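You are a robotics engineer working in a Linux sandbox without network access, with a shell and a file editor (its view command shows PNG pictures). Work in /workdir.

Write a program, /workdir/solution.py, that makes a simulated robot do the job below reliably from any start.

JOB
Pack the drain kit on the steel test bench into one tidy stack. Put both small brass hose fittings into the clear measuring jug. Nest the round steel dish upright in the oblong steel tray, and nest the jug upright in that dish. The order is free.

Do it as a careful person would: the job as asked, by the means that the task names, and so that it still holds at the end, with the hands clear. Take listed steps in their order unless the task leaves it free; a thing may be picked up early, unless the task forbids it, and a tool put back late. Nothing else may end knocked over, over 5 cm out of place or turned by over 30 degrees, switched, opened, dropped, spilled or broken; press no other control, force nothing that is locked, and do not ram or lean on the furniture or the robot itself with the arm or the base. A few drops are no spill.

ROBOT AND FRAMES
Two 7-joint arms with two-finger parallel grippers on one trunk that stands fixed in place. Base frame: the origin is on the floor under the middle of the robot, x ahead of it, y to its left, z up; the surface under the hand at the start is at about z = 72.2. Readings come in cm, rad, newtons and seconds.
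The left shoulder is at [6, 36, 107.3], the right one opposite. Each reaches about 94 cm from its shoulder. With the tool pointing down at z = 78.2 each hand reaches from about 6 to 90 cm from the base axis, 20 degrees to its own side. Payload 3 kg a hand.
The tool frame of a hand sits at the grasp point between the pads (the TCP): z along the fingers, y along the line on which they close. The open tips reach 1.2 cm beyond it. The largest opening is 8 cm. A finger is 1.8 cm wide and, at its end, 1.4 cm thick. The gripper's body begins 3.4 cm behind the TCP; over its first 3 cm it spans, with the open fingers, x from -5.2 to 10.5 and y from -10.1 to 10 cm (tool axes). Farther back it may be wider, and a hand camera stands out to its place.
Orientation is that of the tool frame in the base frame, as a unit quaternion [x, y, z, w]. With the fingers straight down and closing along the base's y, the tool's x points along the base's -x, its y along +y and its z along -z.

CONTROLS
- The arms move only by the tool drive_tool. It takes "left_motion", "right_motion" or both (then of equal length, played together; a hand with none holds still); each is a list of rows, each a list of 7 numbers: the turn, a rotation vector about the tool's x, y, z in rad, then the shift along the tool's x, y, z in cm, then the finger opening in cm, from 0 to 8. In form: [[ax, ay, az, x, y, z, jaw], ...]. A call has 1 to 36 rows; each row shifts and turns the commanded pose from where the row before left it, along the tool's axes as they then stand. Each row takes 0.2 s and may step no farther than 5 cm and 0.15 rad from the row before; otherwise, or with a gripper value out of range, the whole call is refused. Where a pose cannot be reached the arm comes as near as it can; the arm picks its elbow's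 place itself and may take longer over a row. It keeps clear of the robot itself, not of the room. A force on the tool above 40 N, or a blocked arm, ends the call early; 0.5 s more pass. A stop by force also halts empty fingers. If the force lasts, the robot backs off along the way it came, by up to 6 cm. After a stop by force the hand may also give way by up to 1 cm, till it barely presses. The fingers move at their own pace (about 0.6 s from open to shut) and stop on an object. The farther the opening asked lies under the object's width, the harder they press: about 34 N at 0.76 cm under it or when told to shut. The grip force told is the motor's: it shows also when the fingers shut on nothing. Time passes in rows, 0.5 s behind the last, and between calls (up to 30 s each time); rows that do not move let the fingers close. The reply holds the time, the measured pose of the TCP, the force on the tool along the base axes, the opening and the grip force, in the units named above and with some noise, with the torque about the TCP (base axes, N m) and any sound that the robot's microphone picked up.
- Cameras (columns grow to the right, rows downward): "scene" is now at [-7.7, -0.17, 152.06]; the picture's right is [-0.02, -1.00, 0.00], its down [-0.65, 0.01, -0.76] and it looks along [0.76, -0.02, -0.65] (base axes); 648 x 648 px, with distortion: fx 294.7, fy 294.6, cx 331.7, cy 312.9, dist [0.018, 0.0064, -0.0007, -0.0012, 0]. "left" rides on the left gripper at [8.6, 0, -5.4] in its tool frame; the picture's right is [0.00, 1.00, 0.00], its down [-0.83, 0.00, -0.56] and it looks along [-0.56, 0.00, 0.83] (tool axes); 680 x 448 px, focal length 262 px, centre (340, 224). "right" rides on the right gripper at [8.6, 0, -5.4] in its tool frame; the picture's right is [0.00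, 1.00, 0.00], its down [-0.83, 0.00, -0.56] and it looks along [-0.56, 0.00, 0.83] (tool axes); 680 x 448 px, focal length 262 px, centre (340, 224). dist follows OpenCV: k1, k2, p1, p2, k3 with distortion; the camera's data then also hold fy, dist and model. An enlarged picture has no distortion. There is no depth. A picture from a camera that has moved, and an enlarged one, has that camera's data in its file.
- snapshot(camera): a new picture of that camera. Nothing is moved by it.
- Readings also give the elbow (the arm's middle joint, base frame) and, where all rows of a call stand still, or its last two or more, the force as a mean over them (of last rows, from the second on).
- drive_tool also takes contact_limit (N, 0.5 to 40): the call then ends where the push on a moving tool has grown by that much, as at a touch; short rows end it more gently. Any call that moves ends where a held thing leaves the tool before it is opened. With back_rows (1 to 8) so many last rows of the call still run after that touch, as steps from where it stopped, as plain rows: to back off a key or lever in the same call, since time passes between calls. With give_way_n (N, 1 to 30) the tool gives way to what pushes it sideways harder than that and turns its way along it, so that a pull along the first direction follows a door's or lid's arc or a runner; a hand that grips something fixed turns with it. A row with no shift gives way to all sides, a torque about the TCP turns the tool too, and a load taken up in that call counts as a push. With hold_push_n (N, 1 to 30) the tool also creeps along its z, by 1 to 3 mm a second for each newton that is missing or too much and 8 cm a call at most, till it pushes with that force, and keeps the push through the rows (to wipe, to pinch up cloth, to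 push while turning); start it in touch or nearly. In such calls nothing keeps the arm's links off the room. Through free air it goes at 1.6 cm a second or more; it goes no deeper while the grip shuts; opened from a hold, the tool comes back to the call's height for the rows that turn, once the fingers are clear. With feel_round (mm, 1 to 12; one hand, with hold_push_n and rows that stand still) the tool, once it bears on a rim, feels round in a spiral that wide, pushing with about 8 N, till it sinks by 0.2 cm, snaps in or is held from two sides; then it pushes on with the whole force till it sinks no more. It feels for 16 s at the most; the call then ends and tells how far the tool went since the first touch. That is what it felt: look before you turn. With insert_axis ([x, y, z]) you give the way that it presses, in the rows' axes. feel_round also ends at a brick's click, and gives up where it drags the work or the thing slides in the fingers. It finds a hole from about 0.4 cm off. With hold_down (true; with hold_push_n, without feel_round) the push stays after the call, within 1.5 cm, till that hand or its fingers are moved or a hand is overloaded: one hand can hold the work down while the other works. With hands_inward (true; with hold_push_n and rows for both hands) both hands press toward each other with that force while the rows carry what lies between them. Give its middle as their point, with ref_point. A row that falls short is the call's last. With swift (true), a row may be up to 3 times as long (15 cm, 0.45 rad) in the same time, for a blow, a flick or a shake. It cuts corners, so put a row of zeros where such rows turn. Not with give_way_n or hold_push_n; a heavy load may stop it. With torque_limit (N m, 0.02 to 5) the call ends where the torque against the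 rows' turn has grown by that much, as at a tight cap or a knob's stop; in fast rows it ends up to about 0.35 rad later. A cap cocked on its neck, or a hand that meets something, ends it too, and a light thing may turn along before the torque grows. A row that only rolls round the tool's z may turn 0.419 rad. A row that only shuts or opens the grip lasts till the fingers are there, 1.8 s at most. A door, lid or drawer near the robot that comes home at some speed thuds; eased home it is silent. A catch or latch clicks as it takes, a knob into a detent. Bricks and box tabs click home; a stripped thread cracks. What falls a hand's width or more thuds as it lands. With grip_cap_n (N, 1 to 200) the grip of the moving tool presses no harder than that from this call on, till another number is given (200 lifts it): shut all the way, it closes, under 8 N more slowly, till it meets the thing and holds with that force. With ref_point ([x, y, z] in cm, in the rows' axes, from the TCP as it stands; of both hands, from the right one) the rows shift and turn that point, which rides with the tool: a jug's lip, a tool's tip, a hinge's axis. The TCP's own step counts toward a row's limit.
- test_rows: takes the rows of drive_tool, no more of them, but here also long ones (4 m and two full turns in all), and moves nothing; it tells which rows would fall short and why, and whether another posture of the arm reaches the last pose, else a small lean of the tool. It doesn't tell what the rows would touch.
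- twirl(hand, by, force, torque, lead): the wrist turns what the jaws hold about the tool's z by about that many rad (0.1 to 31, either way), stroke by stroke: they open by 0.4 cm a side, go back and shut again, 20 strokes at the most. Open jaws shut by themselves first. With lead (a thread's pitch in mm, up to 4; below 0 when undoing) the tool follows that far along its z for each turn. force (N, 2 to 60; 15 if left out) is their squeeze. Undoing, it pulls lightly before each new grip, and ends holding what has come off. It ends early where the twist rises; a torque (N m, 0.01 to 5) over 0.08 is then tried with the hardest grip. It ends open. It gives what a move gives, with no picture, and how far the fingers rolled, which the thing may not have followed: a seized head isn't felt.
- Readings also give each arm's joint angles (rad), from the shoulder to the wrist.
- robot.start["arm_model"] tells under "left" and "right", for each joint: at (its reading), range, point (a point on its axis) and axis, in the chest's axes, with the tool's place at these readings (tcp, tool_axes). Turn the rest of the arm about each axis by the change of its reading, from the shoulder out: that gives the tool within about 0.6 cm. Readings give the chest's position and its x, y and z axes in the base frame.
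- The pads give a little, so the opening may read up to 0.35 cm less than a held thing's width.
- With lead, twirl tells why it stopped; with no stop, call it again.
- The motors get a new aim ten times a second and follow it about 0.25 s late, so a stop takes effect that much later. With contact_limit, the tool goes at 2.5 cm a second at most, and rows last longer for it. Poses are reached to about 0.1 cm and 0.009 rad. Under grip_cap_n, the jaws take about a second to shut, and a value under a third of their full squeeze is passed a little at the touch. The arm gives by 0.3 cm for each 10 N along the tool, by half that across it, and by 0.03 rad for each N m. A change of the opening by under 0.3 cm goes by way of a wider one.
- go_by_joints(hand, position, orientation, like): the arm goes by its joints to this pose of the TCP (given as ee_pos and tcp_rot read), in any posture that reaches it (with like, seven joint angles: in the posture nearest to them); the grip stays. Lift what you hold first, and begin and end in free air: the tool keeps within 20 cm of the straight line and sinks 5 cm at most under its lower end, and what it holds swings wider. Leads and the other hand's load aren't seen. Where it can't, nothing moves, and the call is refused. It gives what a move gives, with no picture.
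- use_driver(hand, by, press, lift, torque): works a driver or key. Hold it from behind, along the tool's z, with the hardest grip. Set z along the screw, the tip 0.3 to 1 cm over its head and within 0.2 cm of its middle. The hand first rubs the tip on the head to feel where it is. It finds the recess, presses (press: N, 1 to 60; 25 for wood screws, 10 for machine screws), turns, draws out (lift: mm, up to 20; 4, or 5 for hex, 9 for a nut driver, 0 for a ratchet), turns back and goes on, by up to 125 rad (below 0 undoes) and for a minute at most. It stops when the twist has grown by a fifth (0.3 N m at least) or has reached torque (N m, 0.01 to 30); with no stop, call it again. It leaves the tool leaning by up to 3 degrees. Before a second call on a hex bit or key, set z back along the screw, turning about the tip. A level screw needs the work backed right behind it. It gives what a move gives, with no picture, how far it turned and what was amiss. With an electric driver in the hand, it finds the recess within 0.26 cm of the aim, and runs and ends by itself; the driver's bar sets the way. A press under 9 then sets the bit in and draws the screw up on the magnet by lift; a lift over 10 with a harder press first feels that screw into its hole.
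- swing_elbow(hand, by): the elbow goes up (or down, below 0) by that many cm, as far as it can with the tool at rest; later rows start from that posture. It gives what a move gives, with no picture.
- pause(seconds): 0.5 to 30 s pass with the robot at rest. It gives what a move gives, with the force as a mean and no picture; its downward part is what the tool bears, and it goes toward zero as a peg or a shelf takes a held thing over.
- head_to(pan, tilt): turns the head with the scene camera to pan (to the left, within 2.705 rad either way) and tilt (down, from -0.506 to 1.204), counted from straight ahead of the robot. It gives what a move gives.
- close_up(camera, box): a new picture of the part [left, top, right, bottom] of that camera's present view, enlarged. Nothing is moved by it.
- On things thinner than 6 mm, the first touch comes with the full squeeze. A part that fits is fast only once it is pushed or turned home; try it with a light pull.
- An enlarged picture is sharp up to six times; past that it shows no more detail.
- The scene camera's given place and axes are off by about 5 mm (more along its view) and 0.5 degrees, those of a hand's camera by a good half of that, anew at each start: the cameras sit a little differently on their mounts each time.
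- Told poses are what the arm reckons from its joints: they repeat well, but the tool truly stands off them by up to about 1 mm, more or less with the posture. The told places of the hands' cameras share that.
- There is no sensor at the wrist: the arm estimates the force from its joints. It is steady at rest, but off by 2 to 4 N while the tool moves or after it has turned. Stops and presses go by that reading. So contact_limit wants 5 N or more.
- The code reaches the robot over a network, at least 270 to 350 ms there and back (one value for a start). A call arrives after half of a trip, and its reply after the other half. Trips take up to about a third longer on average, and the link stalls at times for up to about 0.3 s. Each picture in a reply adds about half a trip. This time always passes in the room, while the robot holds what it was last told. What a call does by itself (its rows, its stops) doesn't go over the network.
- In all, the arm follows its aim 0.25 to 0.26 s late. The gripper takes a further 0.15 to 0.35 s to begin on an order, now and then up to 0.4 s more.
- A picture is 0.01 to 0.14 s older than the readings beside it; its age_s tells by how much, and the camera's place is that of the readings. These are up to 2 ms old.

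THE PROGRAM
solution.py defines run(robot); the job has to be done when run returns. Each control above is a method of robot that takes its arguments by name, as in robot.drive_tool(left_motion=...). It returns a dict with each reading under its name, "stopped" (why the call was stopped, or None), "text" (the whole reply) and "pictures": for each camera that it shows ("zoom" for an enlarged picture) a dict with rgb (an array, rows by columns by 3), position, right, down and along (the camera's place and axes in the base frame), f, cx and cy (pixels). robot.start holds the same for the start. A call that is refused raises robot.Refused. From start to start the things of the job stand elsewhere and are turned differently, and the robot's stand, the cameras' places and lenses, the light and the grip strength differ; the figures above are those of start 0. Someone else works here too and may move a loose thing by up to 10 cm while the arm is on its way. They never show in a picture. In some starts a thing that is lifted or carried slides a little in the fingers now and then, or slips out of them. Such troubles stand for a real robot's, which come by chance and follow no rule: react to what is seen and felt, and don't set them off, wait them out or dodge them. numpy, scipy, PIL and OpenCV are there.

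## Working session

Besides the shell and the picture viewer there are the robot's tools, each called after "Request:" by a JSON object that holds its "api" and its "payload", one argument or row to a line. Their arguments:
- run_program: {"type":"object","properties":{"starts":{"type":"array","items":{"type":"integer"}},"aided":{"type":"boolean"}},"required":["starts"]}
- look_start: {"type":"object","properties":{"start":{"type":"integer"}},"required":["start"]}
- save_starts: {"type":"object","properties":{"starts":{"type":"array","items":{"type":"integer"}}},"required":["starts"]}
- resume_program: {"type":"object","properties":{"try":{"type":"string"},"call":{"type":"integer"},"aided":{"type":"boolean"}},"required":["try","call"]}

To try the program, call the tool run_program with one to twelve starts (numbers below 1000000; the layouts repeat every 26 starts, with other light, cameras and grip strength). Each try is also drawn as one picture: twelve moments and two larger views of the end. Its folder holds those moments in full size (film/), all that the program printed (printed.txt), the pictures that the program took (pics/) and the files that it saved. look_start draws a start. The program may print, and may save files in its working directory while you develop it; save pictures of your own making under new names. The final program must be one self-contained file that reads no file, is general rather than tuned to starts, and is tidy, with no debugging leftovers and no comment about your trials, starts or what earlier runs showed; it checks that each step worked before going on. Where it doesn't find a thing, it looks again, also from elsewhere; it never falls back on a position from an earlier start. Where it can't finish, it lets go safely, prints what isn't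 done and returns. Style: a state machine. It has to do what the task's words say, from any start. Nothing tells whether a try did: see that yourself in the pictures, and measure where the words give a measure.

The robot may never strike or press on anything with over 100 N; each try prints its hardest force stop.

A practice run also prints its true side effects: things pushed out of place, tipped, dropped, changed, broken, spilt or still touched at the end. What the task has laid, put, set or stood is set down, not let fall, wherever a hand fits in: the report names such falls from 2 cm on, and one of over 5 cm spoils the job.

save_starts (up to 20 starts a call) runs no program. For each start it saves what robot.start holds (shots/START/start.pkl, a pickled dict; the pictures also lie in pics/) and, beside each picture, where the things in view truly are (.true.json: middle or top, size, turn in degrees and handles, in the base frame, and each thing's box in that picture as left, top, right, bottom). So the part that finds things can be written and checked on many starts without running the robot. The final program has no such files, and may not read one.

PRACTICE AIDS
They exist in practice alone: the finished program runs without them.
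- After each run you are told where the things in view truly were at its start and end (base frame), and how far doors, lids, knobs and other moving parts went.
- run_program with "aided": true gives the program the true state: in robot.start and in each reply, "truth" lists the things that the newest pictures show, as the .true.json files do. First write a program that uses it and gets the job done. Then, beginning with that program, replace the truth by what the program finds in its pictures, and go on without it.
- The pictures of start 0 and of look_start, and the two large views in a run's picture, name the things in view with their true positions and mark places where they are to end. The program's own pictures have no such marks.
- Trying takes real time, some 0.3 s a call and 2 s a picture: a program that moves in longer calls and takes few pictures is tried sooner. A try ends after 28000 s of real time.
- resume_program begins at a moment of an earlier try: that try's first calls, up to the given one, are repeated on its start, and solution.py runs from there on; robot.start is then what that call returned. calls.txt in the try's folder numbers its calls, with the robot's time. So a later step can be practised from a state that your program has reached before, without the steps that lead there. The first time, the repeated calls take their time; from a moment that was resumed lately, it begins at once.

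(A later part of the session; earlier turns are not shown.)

Request:
{"api": "run_program", "payload": {
  "starts": [29,26,27,32,37,38,39,40,41,42,43,44],
  "aided": true
}}

```text
start 29: the program ran to its end; ended at 388 s after 172 calls; force stops 2, the hardest at 40 N; side effects: none; picture: runs/034_start29/film.png
truly, at the start (base frame, cm): brass hose nipple middle [42.2, -37.0, 73.9], turned 112.0 degrees; jug top [33.7, -11.1, 72.6], turned -120.0 degrees; brass hose union middle [33.8, 7.3, 73.7], turned -125.0 degrees; steel parts dish middle [36.9, 34.5, 74.3], turned 110.0 degrees; drip tray top [58.7, 34.8, 72.6], turned 85.0 degrees; measuring jug middle [33.0, -12.4, 79.4], turned -120.0 degrees; parts dish top [36.9, 34.5, 73.6], turned 110.0 degrees; steel drip tray middle [58.7, 34.8, 73.9], turned 85.0 degrees; black filter housing middle [72.0, -1.5, 76.6], turned -90.0 degrees; run key of the drive middle [77.5, -58.4, 118.9], slid to -0.0 (shut 0.0, open 0.4)
truly, at the end (base frame, cm): brass hose nipple middle [58.1, 37.7, 78.0], turned 68.0 degrees; jug top [58.9, 35.0, 76.3], turned 78.0 degrees; brass hose union middle [59.4, 34.4, 77.8], turned 16.0 degrees; steel parts dish middle [58.7, 34.9, 76.6], turned 35.0 degrees; measuring jug middle [59.3, 36.4, 83.2], turned 78.0 degrees; parts dish top [58.7, 34.9, 75.9], turned 35.0 degrees; motor shaft middle [37.8, -59.4, 83.5], turned to 0.0 degrees (shut 0.0, open 360.0)
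truly, parts that move: run key of the drive slides from 0 (shut) to 4 (open) mm: -0 at the start, -0 to -0 on the way, -0 at the end; motor shaft turns from 0 (shut) to 360 (open) degrees: 0 at the start, 0 to 0 on the way, 0 at the end
grasp: the left arm stopped: stopped in row 6 (left hand): the force on the tool passed its limit at 40 N (the
approach: the right arm fell short
The drain kit is packed.

start 26: the program ran to its end; ended at 807 s after 366 calls; force stops 0; side effects: hose nipple on the floor; picture: runs/034_start26/film.png
truly, at the start (base frame, cm): brass hose nipple middle [58.5, -46.9, 73.9], turned -159.0 degrees; jug top [57.0, -8.8, 72.6], turned -86.0 degrees; brass hose union middle [60.6, 14.2, 73.7], turned 102.0 degrees; steel parts dish middle [80.8, 35.2, 74.3], turned 6.0 degrees; drip tray top [83.9, 17.3, 72.6], turned 89.0 degrees; measuring jug middle [57.1, -10.3, 79.4], turned -86.0 degrees; parts dish top [80.8, 35.2, 73.6], turned 6.0 degrees
truly, at the end (base frame, cm): brass hose nipple middle [3.3, -116.5, 1.5], turned 107.0 degrees; jug top [84.0, 17.4, 76.3], turned 58.0 degrees; brass hose union middle [83.7, 17.4, 77.8], turned -141.0 degrees; steel parts dish middle [83.9, 17.3, 76.6], turned 27.0 degrees; drip tray top [83.9, 17.3, 72.6], turned 89.0 degrees; measuring jug middle [84.7, 18.6, 83.2], turned 58.0 degrees; parts dish top [83.9, 17.3, 75.9], turned 27.0 degrees
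truly, parts that move: motor shaft turns from 0 (shut) to 360 (open) degrees: 0 at the start, 0 to 0 on the way, 0 at the end; drive isolator turns from 0 (shut) to 90 (open) degrees: 0 at the start, 0 to 0 on the way, 0 at the end
carry: the right arm stopped: stopped in row 28 (right hand): the held thing left the tool; the commanded pose
choose_fitting: a fitting is not to be seen, or out of reach
approach: no fitting shows there from close by
approach: no fitting shows there from close by
approach: no fitting shows there from close by
approach: no fitting shows there from close by
approach: no fitting shows there from close by
approach: no fitting shows there from close by
approach: no fitting shows there from close by
approach: no fitting shows there from close by
Not done: both fittings into the jug

start 27: the program ran to its end; ended at 339 s after 149 calls; force stops 0; side effects: none; picture: runs/034_start27/film.png
truly, at the start (base frame, cm): brass hose nipple middle [69.0, -39.7, 73.9], turned -22.0 degrees; jug top [67.0, -25.5, 72.6], turned -90.0 degrees; brass hose union middle [64.9, -5.2, 73.7], turned 141.0 degrees; steel parts dish middle [82.3, 13.0, 74.3], turned 83.0 degrees; drip tray top [80.0, -8.5, 72.6], turned -90.0 degrees; measuring jug middle [67.0, -27.0, 79.4], turned -90.0 degrees; parts dish top [82.3, 13.0, 73.6], turned 83.0 degrees; motor shaft middle [67.8, -59.4, 83.5], turned to 0.0 degrees (shut 0.0, open 360.0)
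truly, at the end (base frame, cm): brass hose nipple middle [82.7, -7.2, 77.8], turned -171.0 degrees; jug top [79.9, -8.3, 76.3], turned 167.0 degrees; brass hose union middle [79.8, -9.4, 77.8], turned -52.0 degrees; steel parts dish middle [80.1, -8.5, 76.6], turned 172.0 degrees; drip tray top [80.0, -8.5, 72.6], turned -90.0 degrees; measuring jug middle [78.5, -8.0, 83.1], turned 167.0 degrees; parts dish top [80.1, -8.5, 75.9], turned 172.0 degrees
truly, parts that move: motor shaft turns from 0 (shut) to 360 (open) degrees: 0 at the start, 0 to 0 on the way, 0 at the end; drive isolator turns from 0 (shut) to 90 (open) degrees: 0 at the start, 0 to 0 on the way, 0 at the end
The drain kit is packed.

start 32: the program ran to its end; ended at 328 s after 141 calls; force stops 0; side effects: none; picture: runs/034_start32/film.png
truly, at the start (base frame, cm): brass hose nipple middle [67.3, -35.3, 73.9], turned 43.0 degrees; jug top [51.9, -10.6, 72.6], turned -90.0 degrees; brass hose union middle [52.4, 15.0, 73.7], turned 179.0 degrees; steel parts dish middle [57.7, 31.2, 74.3], turned -59.0 degrees; drip tray top [81.6, 16.3, 72.6], turned 46.0 degrees; measuring jug middle [51.9, -12.1, 79.4], turned -90.0 degrees; parts dish top [57.7, 31.2, 73.6], turned -59.0 degrees; drive isolator middle [98.6, -11.1, 120.9], turned to 0.0 degrees (shut 0.0, open 90.0); black spray gun middle [75.3, -14.7, 73.8], turned -80.0 degrees
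truly, at the end (base frame, cm): brass hose nipple middle [84.2, 17.8, 77.9], turned -5.0 degrees; jug top [81.8, 16.6, 76.3], turned 69.0 degrees; brass hose union middle [81.1, 15.8, 77.8], turned -63.0 degrees; steel parts dish middle [81.7, 16.3, 76.6], turned 154.0 degrees; drip tray top [81.6, 16.3, 72.6], turned 46.0 degrees; measuring jug middle [82.2, 17.9, 83.2], turned 69.0 degrees; parts dish top [81.7, 16.3, 75.9], turned 154.0 degrees
truly, parts that move: drive isolator turns from 0 (shut) to 90 (open) degrees: 0 at the start, 0 to 0 on the way, 0 at the end; motor shaft turns from 0 (shut) to 360 (open) degrees: 0 at the start, 0 to 0 on the way, 0 at the end
78 hardest press of base, trunk or arm so far: 44 N
TEXT 80 hardest press of base, trunk or arm so far: 44 N
TEXT 81 hardest press of base, trunk or arm so far: 44 N
TEXT 83 hardest press of base, trunk or arm so far: 44 N
TEXT 85 hardest press of base, trunk or arm so far: 44 N
TEXT 86 hardest press of base, trunk or arm so far: 44 N
TEXT 87 hardest press of base, trunk or arm so far: 44 N
TEXT 90 hardest press of base, trunk or arm so far: 44 N
TEXT 91 hardest press of base, trunk or arm so far: 44 N
TEXT 92 hardest press of base, trunk or arm so far: 44 N
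TEXT 93 hardest press of base, trunk or arm so far: 44 N
TEXT 96 hardest press of base, trunk or arm so far: 44 N
TEXT 98 hardest press of base, trunk or arm so far: 44 N
TEXT 99 hardest press of base, trunk or arm so far: 44 N
TEXT 100 hardest press of base, trunk or arm so far: 44 N
TEXT 101 hardest press of base, trunk or arm so far: 44 N
TEXT 104 hardest press of base, trunk or arm so far: 44 N
TEXT 106 hardest press of base, trunk or arm so far: 44 N
TEXT 108 hardest press of base, trunk or arm so far: 44 N
TEXT 109 hardest press of base, trunk or arm so far: 44 N
TEXT 110 hardest press of base, trunk or arm so far: 44 N
TEXT 114 hardest press of base, trunk or arm so far: 44 N
TEXT 115 hardest press of base, trunk or arm so far: 44 N
TEXT 119 hardest press of base, trunk or arm so far: 44 N
TEXT 120 hardest press of base, trunk or arm so far: 44 N
TEXT 121 hardest press of base, trunk or arm so far: 44 N
TEXT 122 hardest press of base, trunk or arm so far: 44 N
TEXT 123 hardest press of base, trunk or arm so far: 44 N
TEXT 124 hardest press of base, trunk or arm so far: 44 N
TEXT 125 hardest press of base, trunk or arm so far: 44 N
TEXT 126 hardest press of base, trunk or arm so far: 44 N
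TEXT 127 hardest press of base, trunk or arm so far: 44 N
TEXT 128 hardest press of base, trunk or arm so far: 44 N
TEXT 129 hardest press of base, trunk or arm so far: 44 N
TEXT 130 hardest press of base, trunk or arm so far: 44 N
TEXT 131 hardest press of base, trunk or arm so far: 44 N
TEXT 132 hardest press of base, trunk or arm so far: 44 N
TEXT 136 hardest press of base, trunk or arm so far: 44 N
TEXT 137 hardest press of base, trunk or arm so far: 44 N
TEXT 138 hardest press of base, trunk or arm so far: 44 N
TEXT 139 hardest press of base, trunk or arm so far: 44 N
TEXT 140 hardest press of base, trunk or arm so far: 44 N
TEXT 141 hardest press of base, trunk or arm so far: 44 N
The drain kit is packed.

start 37: the program ran to its end; ended at 272 s after 117 calls; force stops 0; side effects: none; picture: runs/034_start37/film.png
truly, at the start (base frame, cm): brass hose nipple middle [53.3, -34.8, 73.9], turned -86.0 degrees; jug top [56.8, -16.5, 72.6], turned 14.0 degrees; brass hose union middle [73.9, 15.9, 73.7], turned 51.0 degrees; steel parts dish middle [57.0, 25.3, 74.3], turned -7.0 degrees; drip tray top [88.3, 15.8, 72.6], turned 16.0 degrees; measuring jug middle [58.2, -16.2, 79.4], turned 14.0 degrees; parts dish top [57.0, 25.3, 73.6], turned -7.0 degrees; motor shaft middle [62.8, -54.4, 83.5], turned to 0.0 degrees (shut 0.0, open 360.0); black spray gun middle [80.3, -13.5, 73.8], turned -80.0 degrees
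truly, at the end (base frame, cm): brass hose nipple middle [85.7, 14.7, 77.9], turned -166.0 degrees; jug top [88.6, 15.6, 76.3], turned 94.0 degrees; brass hose union middle [89.2, 15.8, 77.8], turned -92.0 degrees; steel parts dish middle [88.4, 15.8, 76.6], turned 153.0 degrees; drip tray top [88.3, 15.8, 72.6], turned 16.0 degrees; measuring jug middle [88.5, 17.1, 83.2], turned 94.0 degrees; parts dish top [88.4, 15.8, 75.9], turned 153.0 degrees
truly, parts that move: motor shaft turns from 0 (shut) to 360 (open) degrees: 0 at the start, 0 to 0 on the way, 0 at the end; drive isolator turns from 0 (shut) to 90 (open) degrees: 0 at the start, 0 to 0 on the way, 0 at the end
The drain kit is packed.

start 38: the program ran to its end; ended at 252 s after 118 calls; force stops 0; side effects: none; picture: runs/034_start38/film.png
truly, at the start (base frame, cm): brass hose nipple middle [60.3, -19.5, 73.9], turned -150.0 degrees; jug top [59.3, -2.9, 72.6], turned -105.0 degrees; brass hose union middle [72.8, 13.3, 73.7], turned 175.0 degrees; steel parts dish middle [76.8, 39.5, 74.3], turned 74.0 degrees; drip tray top [85.2, 16.6, 72.6], turned 170.0 degrees; measuring jug middle [58.9, -4.3, 79.4], turned -105.0 degrees; parts dish top [76.8, 39.5, 73.6], turned 74.0 degrees; drive isolator middle [103.6, -1.1, 120.9], turned to 0.0 degrees (shut 0.0, open 90.0)
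truly, at the end (base frame, cm): brass hose nipple middle [87.7, 17.5, 77.8], turned -44.0 degrees; jug top [85.3, 16.7, 76.3], turned -151.0 degrees; brass hose union middle [82.6, 16.3, 77.8], turned 166.0 degrees; steel parts dish middle [85.3, 16.4, 76.6], turned -2.0 degrees; drip tray top [85.2, 16.6, 72.6], turned 170.0 degrees; measuring jug middle [83.9, 16.0, 83.1], turned -151.0 degrees; parts dish top [85.3, 16.4, 75.9], turned -2.0 degrees
truly, parts that move: drive isolator turns from 0 (shut) to 90 (open) degrees: 0 at the start, 0 to 0 on the way, 0 at the end; motor shaft turns from 0 (shut) to 360 (open) degrees: 0 at the start, 0 to 0 on the way, 0 at the end
The drain kit is packed.

start 39: the program ran to its end; ended at 751 s after 369 calls; force stops 0; side effects: none; picture: runs/034_start39/film.png
truly, at the start (base frame, cm): brass hose nipple middle [60.1, -34.0, 73.9], turned -142.0 degrees; jug top [60.7, -11.3, 72.6], turned 98.0 degrees; brass hose union middle [61.2, 22.4, 73.7], turned -180.0 degrees; steel parts dish middle [85.7, 40.0, 74.3], turned 103.0 degrees; drip tray top [61.7, 33.9, 72.6], turned 98.0 degrees; measuring jug middle [60.5, -9.9, 79.4], turned 98.0 degrees; parts dish top [85.7, 40.0, 73.6], turned 103.0 degrees; steel drip tray middle [61.7, 33.9, 73.9], turned 98.0 degrees; black spray gun middle [80.3, -3.1, 73.8], turned -80.0 degrees
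truly, at the end (base frame, cm): brass hose nipple middle [64.4, 31.9, 77.8], turned 8.0 degrees; jug top [62.3, 34.2, 76.3], turned 1.0 degrees; brass hose union middle [60.7, 32.5, 78.0], turned 47.0 degrees; steel parts dish middle [61.8, 34.0, 76.6], turned 122.0 degrees; drip tray top [61.7, 34.0, 72.6], turned 97.0 degrees; measuring jug middle [64.5, 34.3, 82.9], turned 1.0 degrees; parts dish top [61.7, 34.0, 75.9], turned 122.0 degrees
truly, parts that move: motor shaft turns from 0 (shut) to 360 (open) degrees: 0 at the start, 0 to 0 on the way, 0 at the end; drive isolator turns from 0 (shut) to 90 (open) degrees: 0 at the start, 0 to 0 on the way, 0 at the end
carry: the right arm stopped: stopped in row 7 (right hand): the held thing left the tool; the commanded pose 
grasp: the left arm stopped: stopped in row 3 (left hand): the force on the tool changed by as much as was ask
Not done: the jug upright; the dish upright

start 40: the program ran to its end; ended at 228 s after 103 calls; force stops 0; side effects: none; picture: runs/034_start40/film.png
truly, at the start (base frame, cm): brass hose nipple middle [79.5, -19.3, 73.9], turned 83.0 degrees; jug top [63.3, -11.0, 72.6], turned -63.0 degrees; brass hose union middle [69.7, 25.0, 73.7], turned 42.0 degrees; steel parts dish middle [66.9, 39.4, 74.3], turned 10.0 degrees; drip tray top [87.5, 24.6, 72.6], turned -71.0 degrees; measuring jug middle [64.0, -12.3, 79.4], turned -63.0 degrees; parts dish top [66.9, 39.4, 73.6], turned 10.0 degrees
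truly, at the end (base frame, cm): brass hose nipple middle [87.4, 24.3, 78.0], turned 98.0 degrees; jug top [87.6, 24.6, 76.3], turned -94.0 degrees; brass hose union middle [87.4, 24.4, 80.0], turned -18.0 degrees; steel parts dish middle [87.6, 24.7, 76.6], turned -60.0 degrees; drip tray top [87.5, 24.6, 72.6], turned -71.0 degrees; measuring jug middle [87.5, 23.1, 83.1], turned -94.0 degrees; parts dish top [87.6, 24.7, 75.9], turned -60.0 degrees
truly, parts that move: motor shaft turns from 0 (shut) to 360 (open) degrees: 0 at the start, 0 to 0 on the way, 0 at the end
The drain kit is packed.

start 41: the program ran to its end; ended at 252 s after 118 calls; force stops 0; side effects: none; picture: runs/034_start41/film.png
truly, at the start (base frame, cm): brass hose nipple middle [62.0, -32.4, 73.9], turned 116.0 degrees; jug top [67.0, -2.9, 72.6], turned -90.0 degrees; brass hose union middle [70.0, 12.4, 73.7], turned -25.0 degrees; steel parts dish middle [89.6, 33.8, 74.3], turned 177.0 degrees; drip tray top [85.2, 17.1, 72.6], turned -88.0 degrees; measuring jug middle [67.0, -4.4, 79.4], turned -90.0 degrees; parts dish top [89.6, 33.8, 73.6], turned 177.0 degrees
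truly, at the end (base frame, cm): brass hose nipple middle [85.1, 16.8, 78.1], turned 34.0 degrees; jug top [85.3, 16.8, 76.3], turned -121.0 degrees; brass hose union middle [85.1, 16.7, 80.0], turned 6.0 degrees; steel parts dish middle [85.3, 17.1, 76.6], turned 177.0 degrees; drip tray top [85.2, 17.1, 72.6], turned -88.0 degrees; measuring jug middle [84.5, 15.6, 83.2], turned -121.0 degrees; parts dish top [85.3, 17.0, 75.9], turned 177.0 degrees
truly, parts that move: motor shaft turns from 0 (shut) to 360 (open) degrees: 0 at the start, 0 to 0 on the way, 0 at the end
The drain kit is packed.

start 42: the program ran to its end; ended at 656 s after 314 calls; force stops 0; side effects: none; picture: runs/034_start42/film.png
truly, at the start (base frame, cm): brass hose nipple middle [75.2, 7.8, 73.9], turned -75.0 degrees; jug top [46.4, 36.5, 72.6], turned -45.0 degrees; brass hose union middle [33.0, 48.3, 73.7], turned -112.0 degrees; steel parts dish middle [25.1, 75.2, 74.3], turned -77.0 degrees; drip tray top [41.4, 62.8, 72.6], turned 151.0 degrees; measuring jug middle [47.4, 35.5, 79.4], turned -45.0 degrees; steel drip tray middle [41.4, 62.8, 73.9], turned 151.0 degrees
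truly, at the end (base frame, cm): brass hose nipple middle [40.5, 65.5, 80.4], turned -165.0 degrees; jug top [41.0, 62.8, 76.3], turned -113.0 degrees; brass hose union middle [40.4, 65.5, 77.6], turned -75.0 degrees; steel parts dish middle [41.2, 62.9, 76.6], turned -137.0 degrees; drip tray top [41.2, 62.8, 72.6], turned 152.0 degrees; measuring jug middle [40.7, 62.0, 83.3], turned -113.0 degrees; parts dish top [41.1, 62.8, 75.9], turned -137.0 degrees; steel drip tray middle [41.2, 62.8, 73.9], turned 152.0 degrees
truly, parts that move: motor shaft turns from 0 (shut) to 360 (open) degrees: 0 at the start, 0 to 0 on the way, 0 at the end
Not done: the dish upright

start 43: the program ran to its end; ended at 258 s after 118 calls; force stops 0; side effects: none; picture: runs/034_start43/film.png
truly, at the start (base frame, cm): brass hose nipple middle [49.8, -38.2, 73.9], turned 106.0 degrees; jug top [53.0, -3.7, 72.6], turned -50.0 degrees; brass hose union middle [53.3, 20.8, 73.7], turned 85.0 degrees; steel parts dish middle [54.5, 39.2, 74.3], turned 15.0 degrees; drip tray top [81.4, 26.3, 72.6], turned 112.0 degrees; measuring jug middle [53.9, -4.8, 79.4], turned -50.0 degrees; parts dish top [54.5, 39.2, 73.6], turned 15.0 degrees; black spray gun middle [75.3, -1.8, 73.8], turned -80.0 degrees
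truly, at the end (base frame, cm): brass hose nipple middle [81.7, 26.2, 81.0], turned 139.0 degrees; jug top [81.7, 26.2, 76.3], turned -107.0 degrees; brass hose union middle [82.1, 26.3, 77.8], turned 22.0 degrees; steel parts dish middle [81.5, 26.3, 76.6], turned -102.0 degrees; drip tray top [81.4, 26.3, 72.6], turned 112.0 degrees; measuring jug middle [81.3, 24.8, 83.1], turned -107.0 degrees; parts dish top [81.5, 26.3, 75.9], turned -102.0 degrees
truly, parts that move: motor shaft turns from 0 (shut) to 360 (open) degrees: 0 at the start, 0 to 0 on the way, 0 at the end
The drain kit is packed.

start 44: the program ran to its end; ended at 242 s after 114 calls; force stops 0; side effects: none; picture: runs/034_start44/film.png
truly, at the start (base frame, cm): brass hose nipple middle [59.5, -37.4, 73.9], turned -137.0 degrees; jug top [62.0, -8.5, 72.6], turned -90.0 degrees; brass hose union middle [61.1, 6.9, 73.7], turned 85.0 degrees; steel parts dish middle [64.2, 20.8, 74.3], turned -178.0 degrees; drip tray top [85.7, 25.6, 72.6], turned -64.0 degrees; measuring jug middle [62.0, -10.0, 79.4], turned -90.0 degrees; parts dish top [64.2, 20.8, 73.6], turned -178.0 degrees; drive isolator middle [103.6, -11.1, 120.9], turned to 0.0 degrees (shut 0.0, open 90.0); black spray gun middle [80.3, -15.2, 73.8], turned -80.0 degrees
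truly, at the end (base frame, cm): brass hose nipple middle [84.7, 24.3, 78.0], turned -50.0 degrees; jug top [85.8, 25.4, 76.3], turned -92.0 degrees; brass hose union middle [86.8, 26.8, 78.0], turned 143.0 degrees; steel parts dish middle [85.8, 25.6, 76.6], turned 109.0 degrees; drip tray top [85.7, 25.6, 72.6], turned -64.0 degrees; measuring jug middle [85.7, 24.0, 83.2], turned -92.0 degrees; parts dish top [85.8, 25.6, 75.9], turned 109.0 degrees
truly, parts that move: drive isolator turns from 0 (shut) to 90 (open) degrees: 0 at the start, 0 to 0 on the way, 0 at the end; motor shaft turns from 0 (shut) to 360 (open) degrees: 0 at the start, 0 to 0 on the way, 0 at the end
The drain kit is packed.
```

```bash
cd /workdir && echo == 29; sed -n '/#4[0-9] t/,/#11[0-9] t/p' runs/034_start29/dbg.txt | cut -c1-200 | head -50; echo == 26; sed -n '/#4[0-9] t/,/#7[0-9] t/p' runs/034_start26/dbg.txt | cut -c1-200| head -20; echo == 32;  sed -n '/#[67][0-9] t/,/#8[0-9] t/p' runs/034_start32/dbg.txt | cut -c1-200 | head -24; sed -n 72,80p runs/034_start32/calls.txt
```

```text
== 29
== 26
#41 t102 recover gap 0.0 F [ 0.5 -2.9 -3.6] at [ 56.84 -12.45  91.33]
   #42 MOVED brass hose nipple [46.7, -17.3, 65.7] -> [31.4, -86.3, 4.6] tilt 111
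   #43 MOVED brass hose nipple [31.4, -86.3, 4.6] -> [3.3, -116.5, 1.5] tilt 90
#44 t106 survey 
   #47 elbow right [0.389, -0.648, -0.372, 2.763, -0.161, 0.963, -0.48]
   #47 swing_elbow: right hand out of reach, approached as far as the arm can row 1
   #49 elbow right [-0.143, -0.819, -0.054, 2.834, 0.059, 1.096, -0.717]
   #49 swing_elbow: right hand out of reach, approached as far as the arm can row 1
   #51 elbow right [-0.607, -0.979, -0.185, 2.766, -0.115, 1.337, -0.841]
   #51 swing_elbow: right hand out of reach, approached as far as the arm can row 1
   #53 elbow right [-0.84, -0.874, -0.185, 2.676, -0.15, 1.335, -0.93]
   #53 swing_elbow: right hand out of reach, approached as far as the arm can row 1
   #57 bench sh 0.51 seen 1.07 [ 50.97 -34.17  72.2 ] y0 t0.0
   #58 confirm dish True sh 0.92 seen 1.00 [80.65 35.23 72.2 ] y-0 t0.0 err [-0.15  0.03  0.  ] truetilt 0
   #59 confirm tray True sh 0.80 seen 1.00 [83.97 17.57 72.2 ] y89 t0.0 err [0.07 0.27 0.  ] truetilt 0 dyaw -0.1
   #60 confirm jug True sh 0.71 seen 0.97 [56.93 -8.83 72.2 ] y-85 t0.0 err [-0.07 -0.03  0.  ] truetilt 0 dyaw 1.5
   fittings [] doubtful 0 clutter 695
#60 t127 choose 
#60 t127 count 
   #65 confirm jug True sh 0.46 seen 1.00 [57.2  -9.08 72.2 ] y-85 t0.0 err [ 0.2  -0.28  0.  ] truetilt 0 dyaw 1.4
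== 32
#60 t147 close_in gap 5.2 F [2.  2.1 0.1] at [ 66.35 -30.47  87.35]
#61 TEXT hardest press of base, trunk or arm so far: 44 N
   #63 fitting N sh 0.59 seen 1.00 [ 67.47 -35.5 ] nipple err [ 0.17 -0.2 ] dyaw 0 tilt 0
#63 t156 grasp right cost 10.4 [ 67.47 -35.5   74.19] lean 20 yaw -76 jaw 5.2 j5 -0.5
#64 TEXT hardest press of base, trunk or arm so far: 44 N
#65 TEXT hardest press of base, trunk or arm so far: 44 N
#65 t162 lift gap 2.98 F [-2.2  0.2  0.1] at [ 67.5  -35.46  74.17]
#66 TEXT hardest press of base, trunk or arm so far: 44 N
#66 t165 carry right cost 0.0 [ 52.04 -10.66  84.3 ] lean 0 yaw 73 jaw 4.6 j5 -0.0
#68 TEXT hardest press of base, trunk or arm so far: 44 N
   #69 confirm jug True sh 0.61 seen 0.90 [ 51.97 -10.82  72.2 ] y-90 t0.0 err [-0.03 -0.22  0.  ] truetilt 0 dyaw 1.8
#69 t174 drop_in right cost 0.0 [ 51.97 -10.82  84.3 ] lean 0 yaw 73 jaw 4.6 j5 -0.0
#70 TEXT hardest press of base, trunk or arm so far: 44 N
#71 TEXT hardest press of base, trunk or arm so far: 44 N
#72 TEXT hardest press of base, trunk or arm so far: 44 N
   #73 in jug 2 area 17.4 mid [ 0.23 -0.7 ] true [array([-0.8,  0.3]), array([ 2.01, -1.89])]
#73 t183 choose gap 4.58 F [1.3 0.7 1.1] at [ 51.94 -10.8   98.24]
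the left hand takes the dish to the tray
#73 t183 approach left cost 0.3 [61.25 25.27 75.3 ] lean 13 yaw 30 jaw 3.0 j5 -0.2
#75 TEXT hardest press of base, trunk or arm so far: 44 N
   #76 elbow right [-0.756, -0.916, -0.169, 2.693, -0.161, 1.363, -0.878]
#76 TEXT hardest press of base, trunk or arm so far: 44 N
   #76 swing_elbow: right hand out of reach, approached as far as the arm can row 1
#77 TEXT hardest press of base, trunk or arm so far: 44 N
72 183.4 s drive_tool
73 183.8 s snapshot
74 186.9 s test_rows
75 192.2 s drive_tool
76 193.5 s swing_elbow
77 194.6 s drive_tool
78 196.2 s swing_elbow
79 196.8 s test_rows
80 203.1 s drive_tool
```

```bash
cd /workdir && for s in 39 42; do echo == $s; grep -A60 -m1 'takes the jug to the dish' runs/034_start$s/dbg.txt >/dev/null; awk '/takes the dish to the tray/{f=1} f' runs/034_start$s/dbg.txt | grep -v 'approach\|close_in\|grasp \|lift \|carry \|in hand\|choose\|elbow\|confirm tray' | awk '/takes the/{print; next} /in jug/{j=$0; next} /set_down/{print j} /release/{r=1} /perch sh|touch|MOVED/{print} r&&/confirm/{print; if(++c>1||/dish/&&0){r=0;c=0}}' | cut -c1-170; done
```

```text
== 39
the left hand takes the dish to the tray
   #122 perch sh 0.66/0.83 seen 0.38 rel [ 0.08 -0.05  6.4 ] tilt 0.3 true [0.11 0.09 6.3 ] tilt 1 cam [  5.28 -11.53  12.27] trayh -0.03
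   #127 confirm dish True sh 0.70 seen 1.00 [61.47 33.94 74.46] y-162 t0.6 err [-0.11 -0.07 -0.04] truetilt 1
the left hand takes the jug to the dish
   #130 confirm jug True sh 0.66 seen 1.00 [ 60.63 -11.27  72.2 ] y96 t0.0 err [-0.07  0.03  0.  ] truetilt 0 dyaw -2.0
   #146 in jug 2 area 18.0 mid [-1.11 -1.99] true [array([-1.77, -1.55]), array([ 1.98, -2.21])]
   touch True [-1.9, -1.3, -1.5, -2.0, -1.9, -1.4, -1.0, -1.5, 1.1]
   #160 confirm dish True sh 0.72 seen 1.00 [61.38 33.91 74.58] y97 t5.9 err [-0.1  -0.05  0.06] truetilt 7
   #161 confirm jug True sh 0.55 seen 1.00 [61.19 33.8  75.91] y37 t6.5 err [-0.11 -0.2  -0.09] truetilt 7 dyaw -2.2
the left hand takes the jug to the dish
   #175 in jug 2 area 18.4 mid [-1.1 -1.6] true [array([-1.84, -1.61]), array([ 1.83, -2.39])]
   touch True [-2.6, -2.5, -2.8, -2.1, -2.9, -2.3, -1.4, 0.8]
   #188 confirm dish True sh 0.69 seen 1.00 [61.28 33.89 74.55] y96 t7.1 err [-0.16 -0.07  0.03] truetilt 7
   #189 confirm jug True sh 0.48 seen 1.00 [61.35 33.88 75.73] y40 t6.5 err [-0.05 -0.12 -0.27] truetilt 7 dyaw 3.3
the left hand takes the jug to the side
   #175 in jug 2 area 18.4 mid [-1.1 -1.6] true [array([-1.84, -1.61]), array([ 1.83, -2.39])]
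   touch True [0.3, -0.5, -1.1, -1.4, -1.2, -0.7, -0.3, 0.7, 3.2]
   #214 confirm jug True sh 0.53 seen 1.00 [58.76 13.21 72.2 ] y38 t0.0 err [-0.04  0.01  0.  ] truetilt 0 dyaw 2.5
the left hand takes the dish to the tray
   #218 confirm dish True sh 0.81 seen 1.00 [61.48 33.93 74.62] y95 t6.6 err [ 0.02 -0.04  0.11] truetilt 7
   #230 perch sh 0.67/0.85 seen 0.37 rel [ 0.09 -0.03  6.39] tilt 0.2 true [ 0.1  -0.01  6.3 ] tilt 1 cam [  5.44 -10.59  12.88] trayh -0.04
   #235 confirm dish True sh 0.70 seen 1.00 [61.61 33.89 74.43] y97 t0.6 err [-0.11 -0.02 -0.07] truetilt 1
the left hand takes the jug to the dish
   #238 confirm jug True sh 0.43 seen 1.00 [58.77 13.21 72.2 ] y38 t0.0 err [-0.03  0.01  0.  ] truetilt 0 dyaw 2.7
   #249 in jug 2 area 17.2 mid [-1.15 -1.62] true [array([-1.82, -1.59]), array([ 1.93, -2.36])]
   touch True [-2.8, -3.2, -2.8, -3.9, -3.7, -2.9, -2.8, -3.1, -0.3]
   #263 confirm dish True sh 0.46 seen 1.00 [61.11 34.28 73.24] y135 t13.4 err [-0.34 -0.05 -1.32] truetilt 8
   #264 confirm jug True sh 0.26 seen 1.00 [61.55 34.02 74.78] y23 t14.4 err [-0.45  0.02 -1.12] truetilt 8 dyaw 5.3
the left hand takes the jug to the side
the left hand takes the jug to the side
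   #249 in jug 2 area 17.2 mid [-1.15 -1.62] true [array([-1.82, -1.59]), array([ 1.93, -2.36])]
   touch True [-1.7, -2.9, -3.7, -2.4, -0.9, -2.1, -2.4, -1.7, -1.1, 3.1]
   #316 confirm jug True sh 0.45 seen 1.00 [58.67 13.54 72.2 ] y61 t0.0 err [-0.03 -0.06  0.  ] truetilt 0 dyaw -0.4
the left hand takes the dish to the tray
   #320 confirm dish True sh 0.82 seen 1.00 [61.6  33.91 74.63] y97 t7.7 err [0.08 0.05 0.11] truetilt 8
   #332 perch sh 0.59/0.82 seen 0.37 rel [ 0.02 -0.1   6.39] tilt 0.4 true [ 0.1  -0.01  6.3 ] tilt 1 cam [  6.32 -10.71  12.59] trayh -0.05
   #337 confirm dish True sh 0.73 seen 1.00 [61.53 34.01 74.45] y8 t0.5 err [-0.17 -0.01 -0.05] truetilt 1
the left hand takes the jug to the dish
   #340 confirm jug True sh 0.45 seen 1.00 [58.63 13.55 72.2 ] y60 t0.0 err [-0.07 -0.05  0.  ] truetilt 0 dyaw -0.5
   #351 in jug 2 area 14.2 mid [-1.39 -1.51] true [array([-1.74, -1.56]), array([ 1.95, -2.35])]
   touch True [-1.2, -1.0, -0.0, -0.4, -1.7, -1.7, -1.6, -0.9, 0.6]
   #365 confirm dish True sh 0.42 seen 1.00 [61.08 34.39 73.  ] y7 t8.6 err [-0.46  0.23 -1.53] truetilt 7
   #366 confirm jug True sh 0.26 seen 1.00 [61.78 34.63 74.36] y-4 t9.3 err [-0.52  0.43 -1.54] truetilt 7 dyaw -5.2
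== 42
the left hand takes the dish to the tray
   #65 perch sh 0.76/0.84 seen 0.35 rel [0.   0.05 6.5 ] tilt 0.3 true [0.  0.  6.4] tilt 0 cam [ -4.26 -11.09  12.72] trayh -0.05
   #70 confirm dish True sh 0.73 seen 1.00 [41.26 62.69 74.58] y152 t0.1 err [-0.14 -0.12  0.08] truetilt 0
the left hand takes the jug to the dish
   #73 confirm jug True sh 0.59 seen 1.00 [46.38 36.42 72.2 ] y-42 t0.0 err [-0.02 -0.08  0.  ] truetilt 0 dyaw 2.6
   #84 in jug 2 area 13.1 mid [-0.14 -3.59] true [array([-1.69, -1.67]), array([-1.66, -1.53])]
   touch True [-1.9, -2.8, -2.9, -2.7, -2.5, -1.8, -1.8, -1.4, -1.7, -0.6, 3.3]
   #100 confirm dish True sh 0.73 seen 1.00 [41.07 62.52 74.57] y152 t6.5 err [-0.31 -0.17  0.06] truetilt 6
   #101 confirm jug True sh 0.63 seen 1.00 [40.91 62.49 75.93] y-123 t6.8 err [-0.39 -0.21 -0.07] truetilt 6 dyaw -2.4
the left hand takes the jug to the side
   #84 in jug 2 area 13.1 mid [-0.14 -3.59] true [array([-1.69, -1.67]), array([-1.66, -1.53])]
   touch True [-4.0, -4.1, -4.0, -4.2, -3.9, -3.4, -3.4, -0.6]
   #126 confirm jug True sh 0.71 seen 1.00 [54.51 28.03 72.2 ] y-123 t0.0 err [-0.09  0.13  0.  ] truetilt 0 dyaw -1.1
the left hand takes the dish to the tray
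   #129 confirm dish True sh 0.76 seen 1.00 [41.16 62.57 74.59] y151 t6.3 err [-0.23 -0.13  0.08] truetilt 6
the left hand takes the jug to the dish
   #143 in jug 2 area 13.2 mid [ 0.39 -3.45] true [array([-1.56, -1.92]), array([-1.46, -1.72])]
   touch True [-0.9, -1.3, -1.1, -1.3, -1.8, -1.7, -2.4, -3.1, -0.7, 2.0]
   #158 confirm dish True sh 0.71 seen 1.00 [41.08 62.46 74.57] y153 t6.8 err [-0.3  -0.22  0.06] truetilt 7
   #159 confirm jug True sh 0.60 seen 1.00 [40.91 62.62 75.93] y-123 t7.3 err [-0.39 -0.28  0.03] truetilt 7 dyaw -1.9
the left hand takes the jug to the side
   #143 in jug 2 area 13.2 mid [ 0.39 -3.45] true [array([-1.56, -1.92]), array([-1.46, -1.72])]
   touch True [-2.9, -2.7, -2.5, -2.2, -2.4, -2.1, -0.8, 2.4]
   #184 confirm jug True sh 0.70 seen 1.00 [54.44 28.06 72.2 ] y-123 t0.0 err [-0.06  0.26  0.  ] truetilt 0 dyaw -0.7
the left hand takes the dish to the tray
   #187 confirm dish True sh 0.76 seen 1.00 [41.14 62.55 74.59] y152 t6.7 err [-0.24 -0.14  0.08] truetilt 7
   #199 perch sh 0.68/0.75 seen 0.43 rel [-0.04 -0.05  6.45] tilt 0.1 true [0.  0.  6.3] tilt 1 cam [ -6.38 -10.84  12.3 ] trayh -0.06
   #204 confirm dish True sh 0.74 seen 1.00 [41.15 62.63 74.61] y150 t0.3 err [-0.25 -0.18  0.11] truetilt 1
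the left hand takes the jug to the dish
   #207 confirm jug True sh 0.55 seen 1.00 [54.35 27.83 72.2 ] y-125 t0.0 err [-0.15  0.03  0.  ] truetilt 0 dyaw -2.6
   #218 in jug 2 area 12.7 mid [ 0.27 -3.43] true [array([-1.75, -1.86]), array([-1.58, -1.74])]
   touch True [-4.0, -4.0, -4.4, -3.6, -4.1, -4.0, -4.2, -3.8, -1.0]
   #232 confirm dish True sh 0.71 seen 1.00 [40.99 62.42 74.6 ] y152 t8.1 err [-0.27 -0.23  0.08] truetilt 8
   #233 confirm jug True sh 0.62 seen 1.00 [40.81 62.43 75.95] y-121 t8.6 err [-0.49 -0.27 -0.05] truetilt 8 dyaw -1.8
the left hand takes the jug to the side
   #218 in jug 2 area 12.7 mid [ 0.27 -3.43] true [array([-1.75, -1.86]), array([-1.58, -1.74])]
   touch True [-3.4, -4.0, -4.1, -4.0, -4.2, -2.8, -1.4]
   #258 confirm jug True sh 0.68 seen 1.00 [54.65 28.   72.2 ] y-166 t0.0 err [-0.05  0.1   0.  ] truetilt 0 dyaw -2.0
the left hand takes the dish to the tray
   #261 confirm dish True sh 0.76 seen 1.00 [41.07 62.47 74.59] y152 t7.8 err [-0.19 -0.18  0.07] truetilt 8
   #273 perch sh 0.68/0.69 seen 0.43 rel [-0.02  0.03  6.45] tilt 0.2 true [0.04 0.14 6.3 ] tilt 0 cam [ -6.24 -11.01  12.03] trayh -0.05
   #278 confirm dish True sh 0.73 seen 1.00 [40.95 62.61 74.6 ] y152 t0.1 err [-0.15 -0.19  0.1 ] truetilt 0
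the left hand takes the jug to the dish
   #281 confirm jug True sh 0.57 seen 1.00 [54.46 27.87 72.2 ] y-167 t0.0 err [-0.24 -0.03  0.  ] truetilt 0 dyaw -2.5
   #292 in jug 1 area 12.0 mid [ 0.01 -3.54] true [array([-1.91, -1.89]), array([-1.79, -1.71])]
   touch True [-2.4, -2.3, -1.6, -1.3, -1.6, -1.7, -1.5, 0.1, 3.4]
   #306 confirm dish True sh 0.45 seen 1.00 [41.12 62.26 74.23] y152 t7.6 err [-0.14 -0.37 -0.28] truetilt 5
   #307 confirm jug True sh 0.46 seen 1.00 [40.72 62.38 75.59] y-132 t6.4 err [-0.28 -0.42 -0.31] truetilt 5 dyaw -19.0
```

```bash
cd /workdir && awk '/takes the fitting/{c++} c>=2' runs/034_start29/dbg.txt | cut -c1-220 | grep -v 'out of reach' | head -60; echo; awk '/takes the fitting/{c++} c>=3' runs/034_start32/dbg.txt | cut -c1-200 | head -16; sed -n 54,64p runs/034_start32/calls.txt; grep -h 'TWIST' runs/034*/dbg.txt | wc -l; grep -c 'elbow [lr]' runs/034*/dbg.txt
```

```text
the left hand takes the fitting to the jug
#28 t76 approach left cost 10.9 [ 41.96 -37.28  74.19] lean 20 yaw -30 jaw 5.2 j5 -0.3
   #33 fitting N sh 0.63 seen 1.01 [ 42.2  -37.15] nipple err [-0.   -0.15] dyaw -0 tilt 0
#33 t96 close_in gap 5.23 F [ 0.9 -0.6  1.4] at [ 37.92 -34.83  87.23]
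   #36 fitting N sh 0.61 seen 1.00 [ 42.16 -37.11] nipple err [-0.04 -0.11] dyaw -0 tilt 0
#36 t107 grasp left cost 13.6 [ 42.16 -37.11  74.19] lean 20 yaw -38 jaw 5.2 j5 -0.2
grasp: the left arm stopped: stopped in row 6 (left hand): the force on the tool passed its limit at 40 N (the readings are from after the stop); the commanded pose is now the measured one
#37 t111 recover gap 5.23 F [-0.1  0.3 -0.6] at [ 41.86 -36.93  74.97]
#39 t114 survey 
   #41 TWIST [-4.8, 52.9, 133.09] -0.351 -0.035
   #42 elbow left [0.771, -0.874, -0.265, 2.869, -0.339, 1.115, 0.586]
   #43 TWIST [-11.9, 52.29, 129.3] -0.34 -0.035
   #44 elbow left [0.374, -1.021, -0.124, 2.878, -0.187, 1.251, 0.258]
   #46 elbow left [0.136, -1.072, -0.19, 2.815, -0.199, 1.377, 0.031]
   #48 elbow left [-0.246, -0.991, -0.14, 2.737, -0.119, 1.391, -0.304]
   #52 bench sh 0.65 seen 1.05 [ 26.12 -34.94  72.2 ] y0 t0.0
   #53 confirm dish True sh 0.80 seen 1.00 [36.99 34.38 72.2 ] y0 t0.0 err [ 0.09 -0.12  0.  ] truetilt 0
   #54 confirm tray True sh 0.87 seen 0.73 [58.92 34.81 72.2 ] y85 t0.0 err [0.22 0.01 0.  ] truetilt 0 dyaw -0.1
   #55 confirm jug True sh 0.66 seen 1.00 [ 33.77 -11.42  72.2 ] y-121 t0.0 err [ 0.07 -0.12  0.  ] truetilt 0 dyaw 0.2
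   fittings [(array([ 42.1 , -36.97]), 'nipple err [-0.1   0.03] dyaw -22 tilt 0')] doubtful 1 clutter 588
#55 t136 choose 
the left hand takes the fitting to the jug
#55 t136 approach left cost 7.8 [ 42.1  -36.97  74.19] lean 20 yaw -90 jaw 5.2 j5 0.2
   #61 fitting N sh 0.59 seen 1.00 [ 42.01 -37.15] nipple err [-0.19 -0.15] dyaw -1 tilt 0
#61 t160 close_in gap 5.23 F [-0.5 -0.8  0.2] at [ 42.13 -32.13  87.32]
   #64 fitting N sh 0.71 seen 1.00 [ 42.11 -37.15] nipple err [-0.09 -0.15] dyaw -0 tilt 0
#64 t172 grasp left cost 9.9 [ 42.11 -37.15  74.19] lean 20 yaw -79 jaw 5.2 j5 0.1
#66 t178 lift gap 2.96 F [ 0.3  0.5 -1.5] at [ 42.17 -37.06  74.52]
#67 t181 carry left cost 0.0 [ 33.77 -11.42  84.3 ] lean 0 yaw -123 jaw 4.6 j5 -0.0
   #70 confirm jug True sh 0.41 seen 0.90 [ 33.33 -11.36  72.2 ] y-128 t0.0 err [-0.37 -0.06  0.  ] truetilt 0 dyaw -6.6
#70 t186 drop_in left cost 0.0 [ 33.33 -11.36  84.3 ] lean 0 yaw -124 jaw 4.6 j5 -0.0
   #74 in jug 2 area 19.2 mid [0.84 0.44] true [array([-0.43, -0.59]), array([2.46, 1.39])]
#74 t195 choose gap 4.58 F [-0.9  0.8  1.8] at [ 33.43 -11.37  98.28]
the right hand takes the dish to the tray
#74 t195 approach right cost 1.3 [35.21 27.71 75.3 ] lean 13 yaw -15 jaw 3.0 j5 0.1
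   #77 elbow left [-0.309, -0.991, -0.093, 2.742, -0.08, 1.386, -0.344]
   #80 elbow right [-0.73, -1.281, 0.056, 2.927, 0.058, 1.463, -0.681]
   #82 elbow right [-0.473, -1.471, 0.178, 3.028, 0.185, 1.524, -0.396]
approach: the right arm fell short
#83 t214 recover gap 3.0 F [-1.  -0.1  0.1] at [ 24.51 -35.4  105.62]
#85 t216 survey 
   #90 bench sh 0.40 seen 1.59 [ 25.94 -34.19  72.2 ] y-0 t0.0
   #91 confirm dish True sh 0.76 seen 1.00 [37.13 34.4  72.2 ] y1 t0.0 err [ 0.23 -0.1   0.  ] truetilt 0
   #92 confirm tray True sh 0.81 seen 1.00 [59.18 34.82 72.2 ] y85 t0.0 err [0.48 0.02 0.  ] truetilt 0 dyaw -0.3
   #93 confirm jug True sh 0.77 seen 1.00 [ 33.63 -11.57  72.2 ] y-120 t0.0 err [-0.17 -0.07  0.  ] truetilt 0 dyaw 1.5
   fittings [] doubtful 1 clutter 660
#93 t224 choose 
the right hand takes the dish to the tray
#93 t224 approach right cost 1.3 [42.06 29.57 75.3 ] lean 13 yaw 46 jaw 3.0 j5 0.2
   #97 elbow right [-0.253, -1.047, 0.176, 2.896, 0.194, 1.279, -0.393]
   #99 elbow right [-0.003, -0.932, 0.23, 2.901, 0.255, 1.143, -0.216]
   #101 elbow right [0.918, 0.77, 0.089, 1.395, 0.204, 0.948, 0.07]
   #103 confirm dish True sh 0.85 seen 1.00 [36.89 34.54 72.2 ] y1 t0.0 err [-0.01  0.04  0.  ] truetilt 0
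#103 t254 close_in gap 3.0 F [-0.1  1.   0.6] at [44.39 27.32 88.93]
   #105 confirm dish True sh 0.68 seen 0.92 [36.85 34.54 72.2 ] y0 t0.0 err [-0.05  0.04  0.  ] truetilt 0
#105 t261 grasp right cost 1.3 [41.77 29.7  75.3 ] lean 13 yaw 46 jaw 3.0 j5 0.2
#107 t266 lift gap 0.55 F [-0.3 -0.4  5.3] at [41.77 29.74 75.66]
   #109 in hand dish sh 0.68 seen 0.81 [36.99 34.33 75.36] y0 t6.3 err [-0.07  0.09 -0.06] truetilt 7 gap 0.46
#109 t268 carry right cost 1.3 [55.71 28.74 77.73] lean 19 yaw -29 jaw 1.6 j5 0.1
   #112 in hand dish sh 0.75 seen 0.79 [59.23 34.78 77.54] y-75 t0.4 err [ 0.14 -0.01 -0.06] truetilt 1 gap 0.46

the right hand takes the fitting to the jug
#54 t125 approach right cost 9.0 [ 67.13 -35.2   74.19] lean 20 yaw -80 jaw 5.2 j5 -0.5
#55 TEXT hardest press of base, trunk or arm so far: 44 N
#57 TEXT hardest press of base, trunk or arm so far: 44 N
#58 TEXT hardest press of base, trunk or arm so far: 44 N
   #60 fitting N sh 0.55 seen 1.00 [ 67.52 -35.53] nipple err [ 0.22 -0.23] dyaw 1 tilt 0
#60 t147 close_in gap 5.2 F [2.  2.1 0.1] at [ 66.35 -30.47  87.35]
#61 TEXT hardest press of base, trunk or arm so far: 44 N
   #63 fitting N sh 0.59 seen 1.00 [ 67.47 -35.5 ] nipple err [ 0.17 -0.2 ] dyaw 0 tilt 0
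#63 t156 grasp right cost 10.4 [ 67.47 -35.5   74.19] lean 20 yaw -76 jaw 5.2 j5 -0.5
#64 TEXT hardest press of base, trunk or arm so far: 44 N
#65 TEXT hardest press of base, trunk or arm so far: 44 N
#65 t162 lift gap 2.98 F [-2.2  0.2  0.1] at [ 67.5  -35.46  74.17]
#66 TEXT hardest press of base, trunk or arm so far: 44 N
#66 t165 carry right cost 0.0 [ 52.04 -10.66  84.3 ] lean 0 yaw 73 jaw 4.6 j5 -0.0
#68 TEXT hardest press of base, trunk or arm so far: 44 N
54 132.1 s close_up
55 139.7 s go_by_joints
56 140.2 s test_rows
57 145.0 s drive_tool
58 146.6 s drive_tool
59 146.9 s snapshot
60 147.5 s close_up
61 156.4 s drive_tool
62 156.8 s snapshot
63 157.4 s close_up
64 160.4 s drive_tool
8
runs/034_start26/dbg.txt:36
runs/034_start27/dbg.txt:8
runs/034_start29/dbg.txt:19
runs/034_start32/dbg.txt:8
runs/034_start37/dbg.txt:6
runs/034_start38/dbg.txt:5
runs/034_start39/dbg.txt:11
runs/034_start40/dbg.txt:2
runs/034_start41/dbg.txt:3
runs/034_start42/dbg.txt:4
runs/034_start43/dbg.txt:4
runs/034_start44/dbg.txt:2
```

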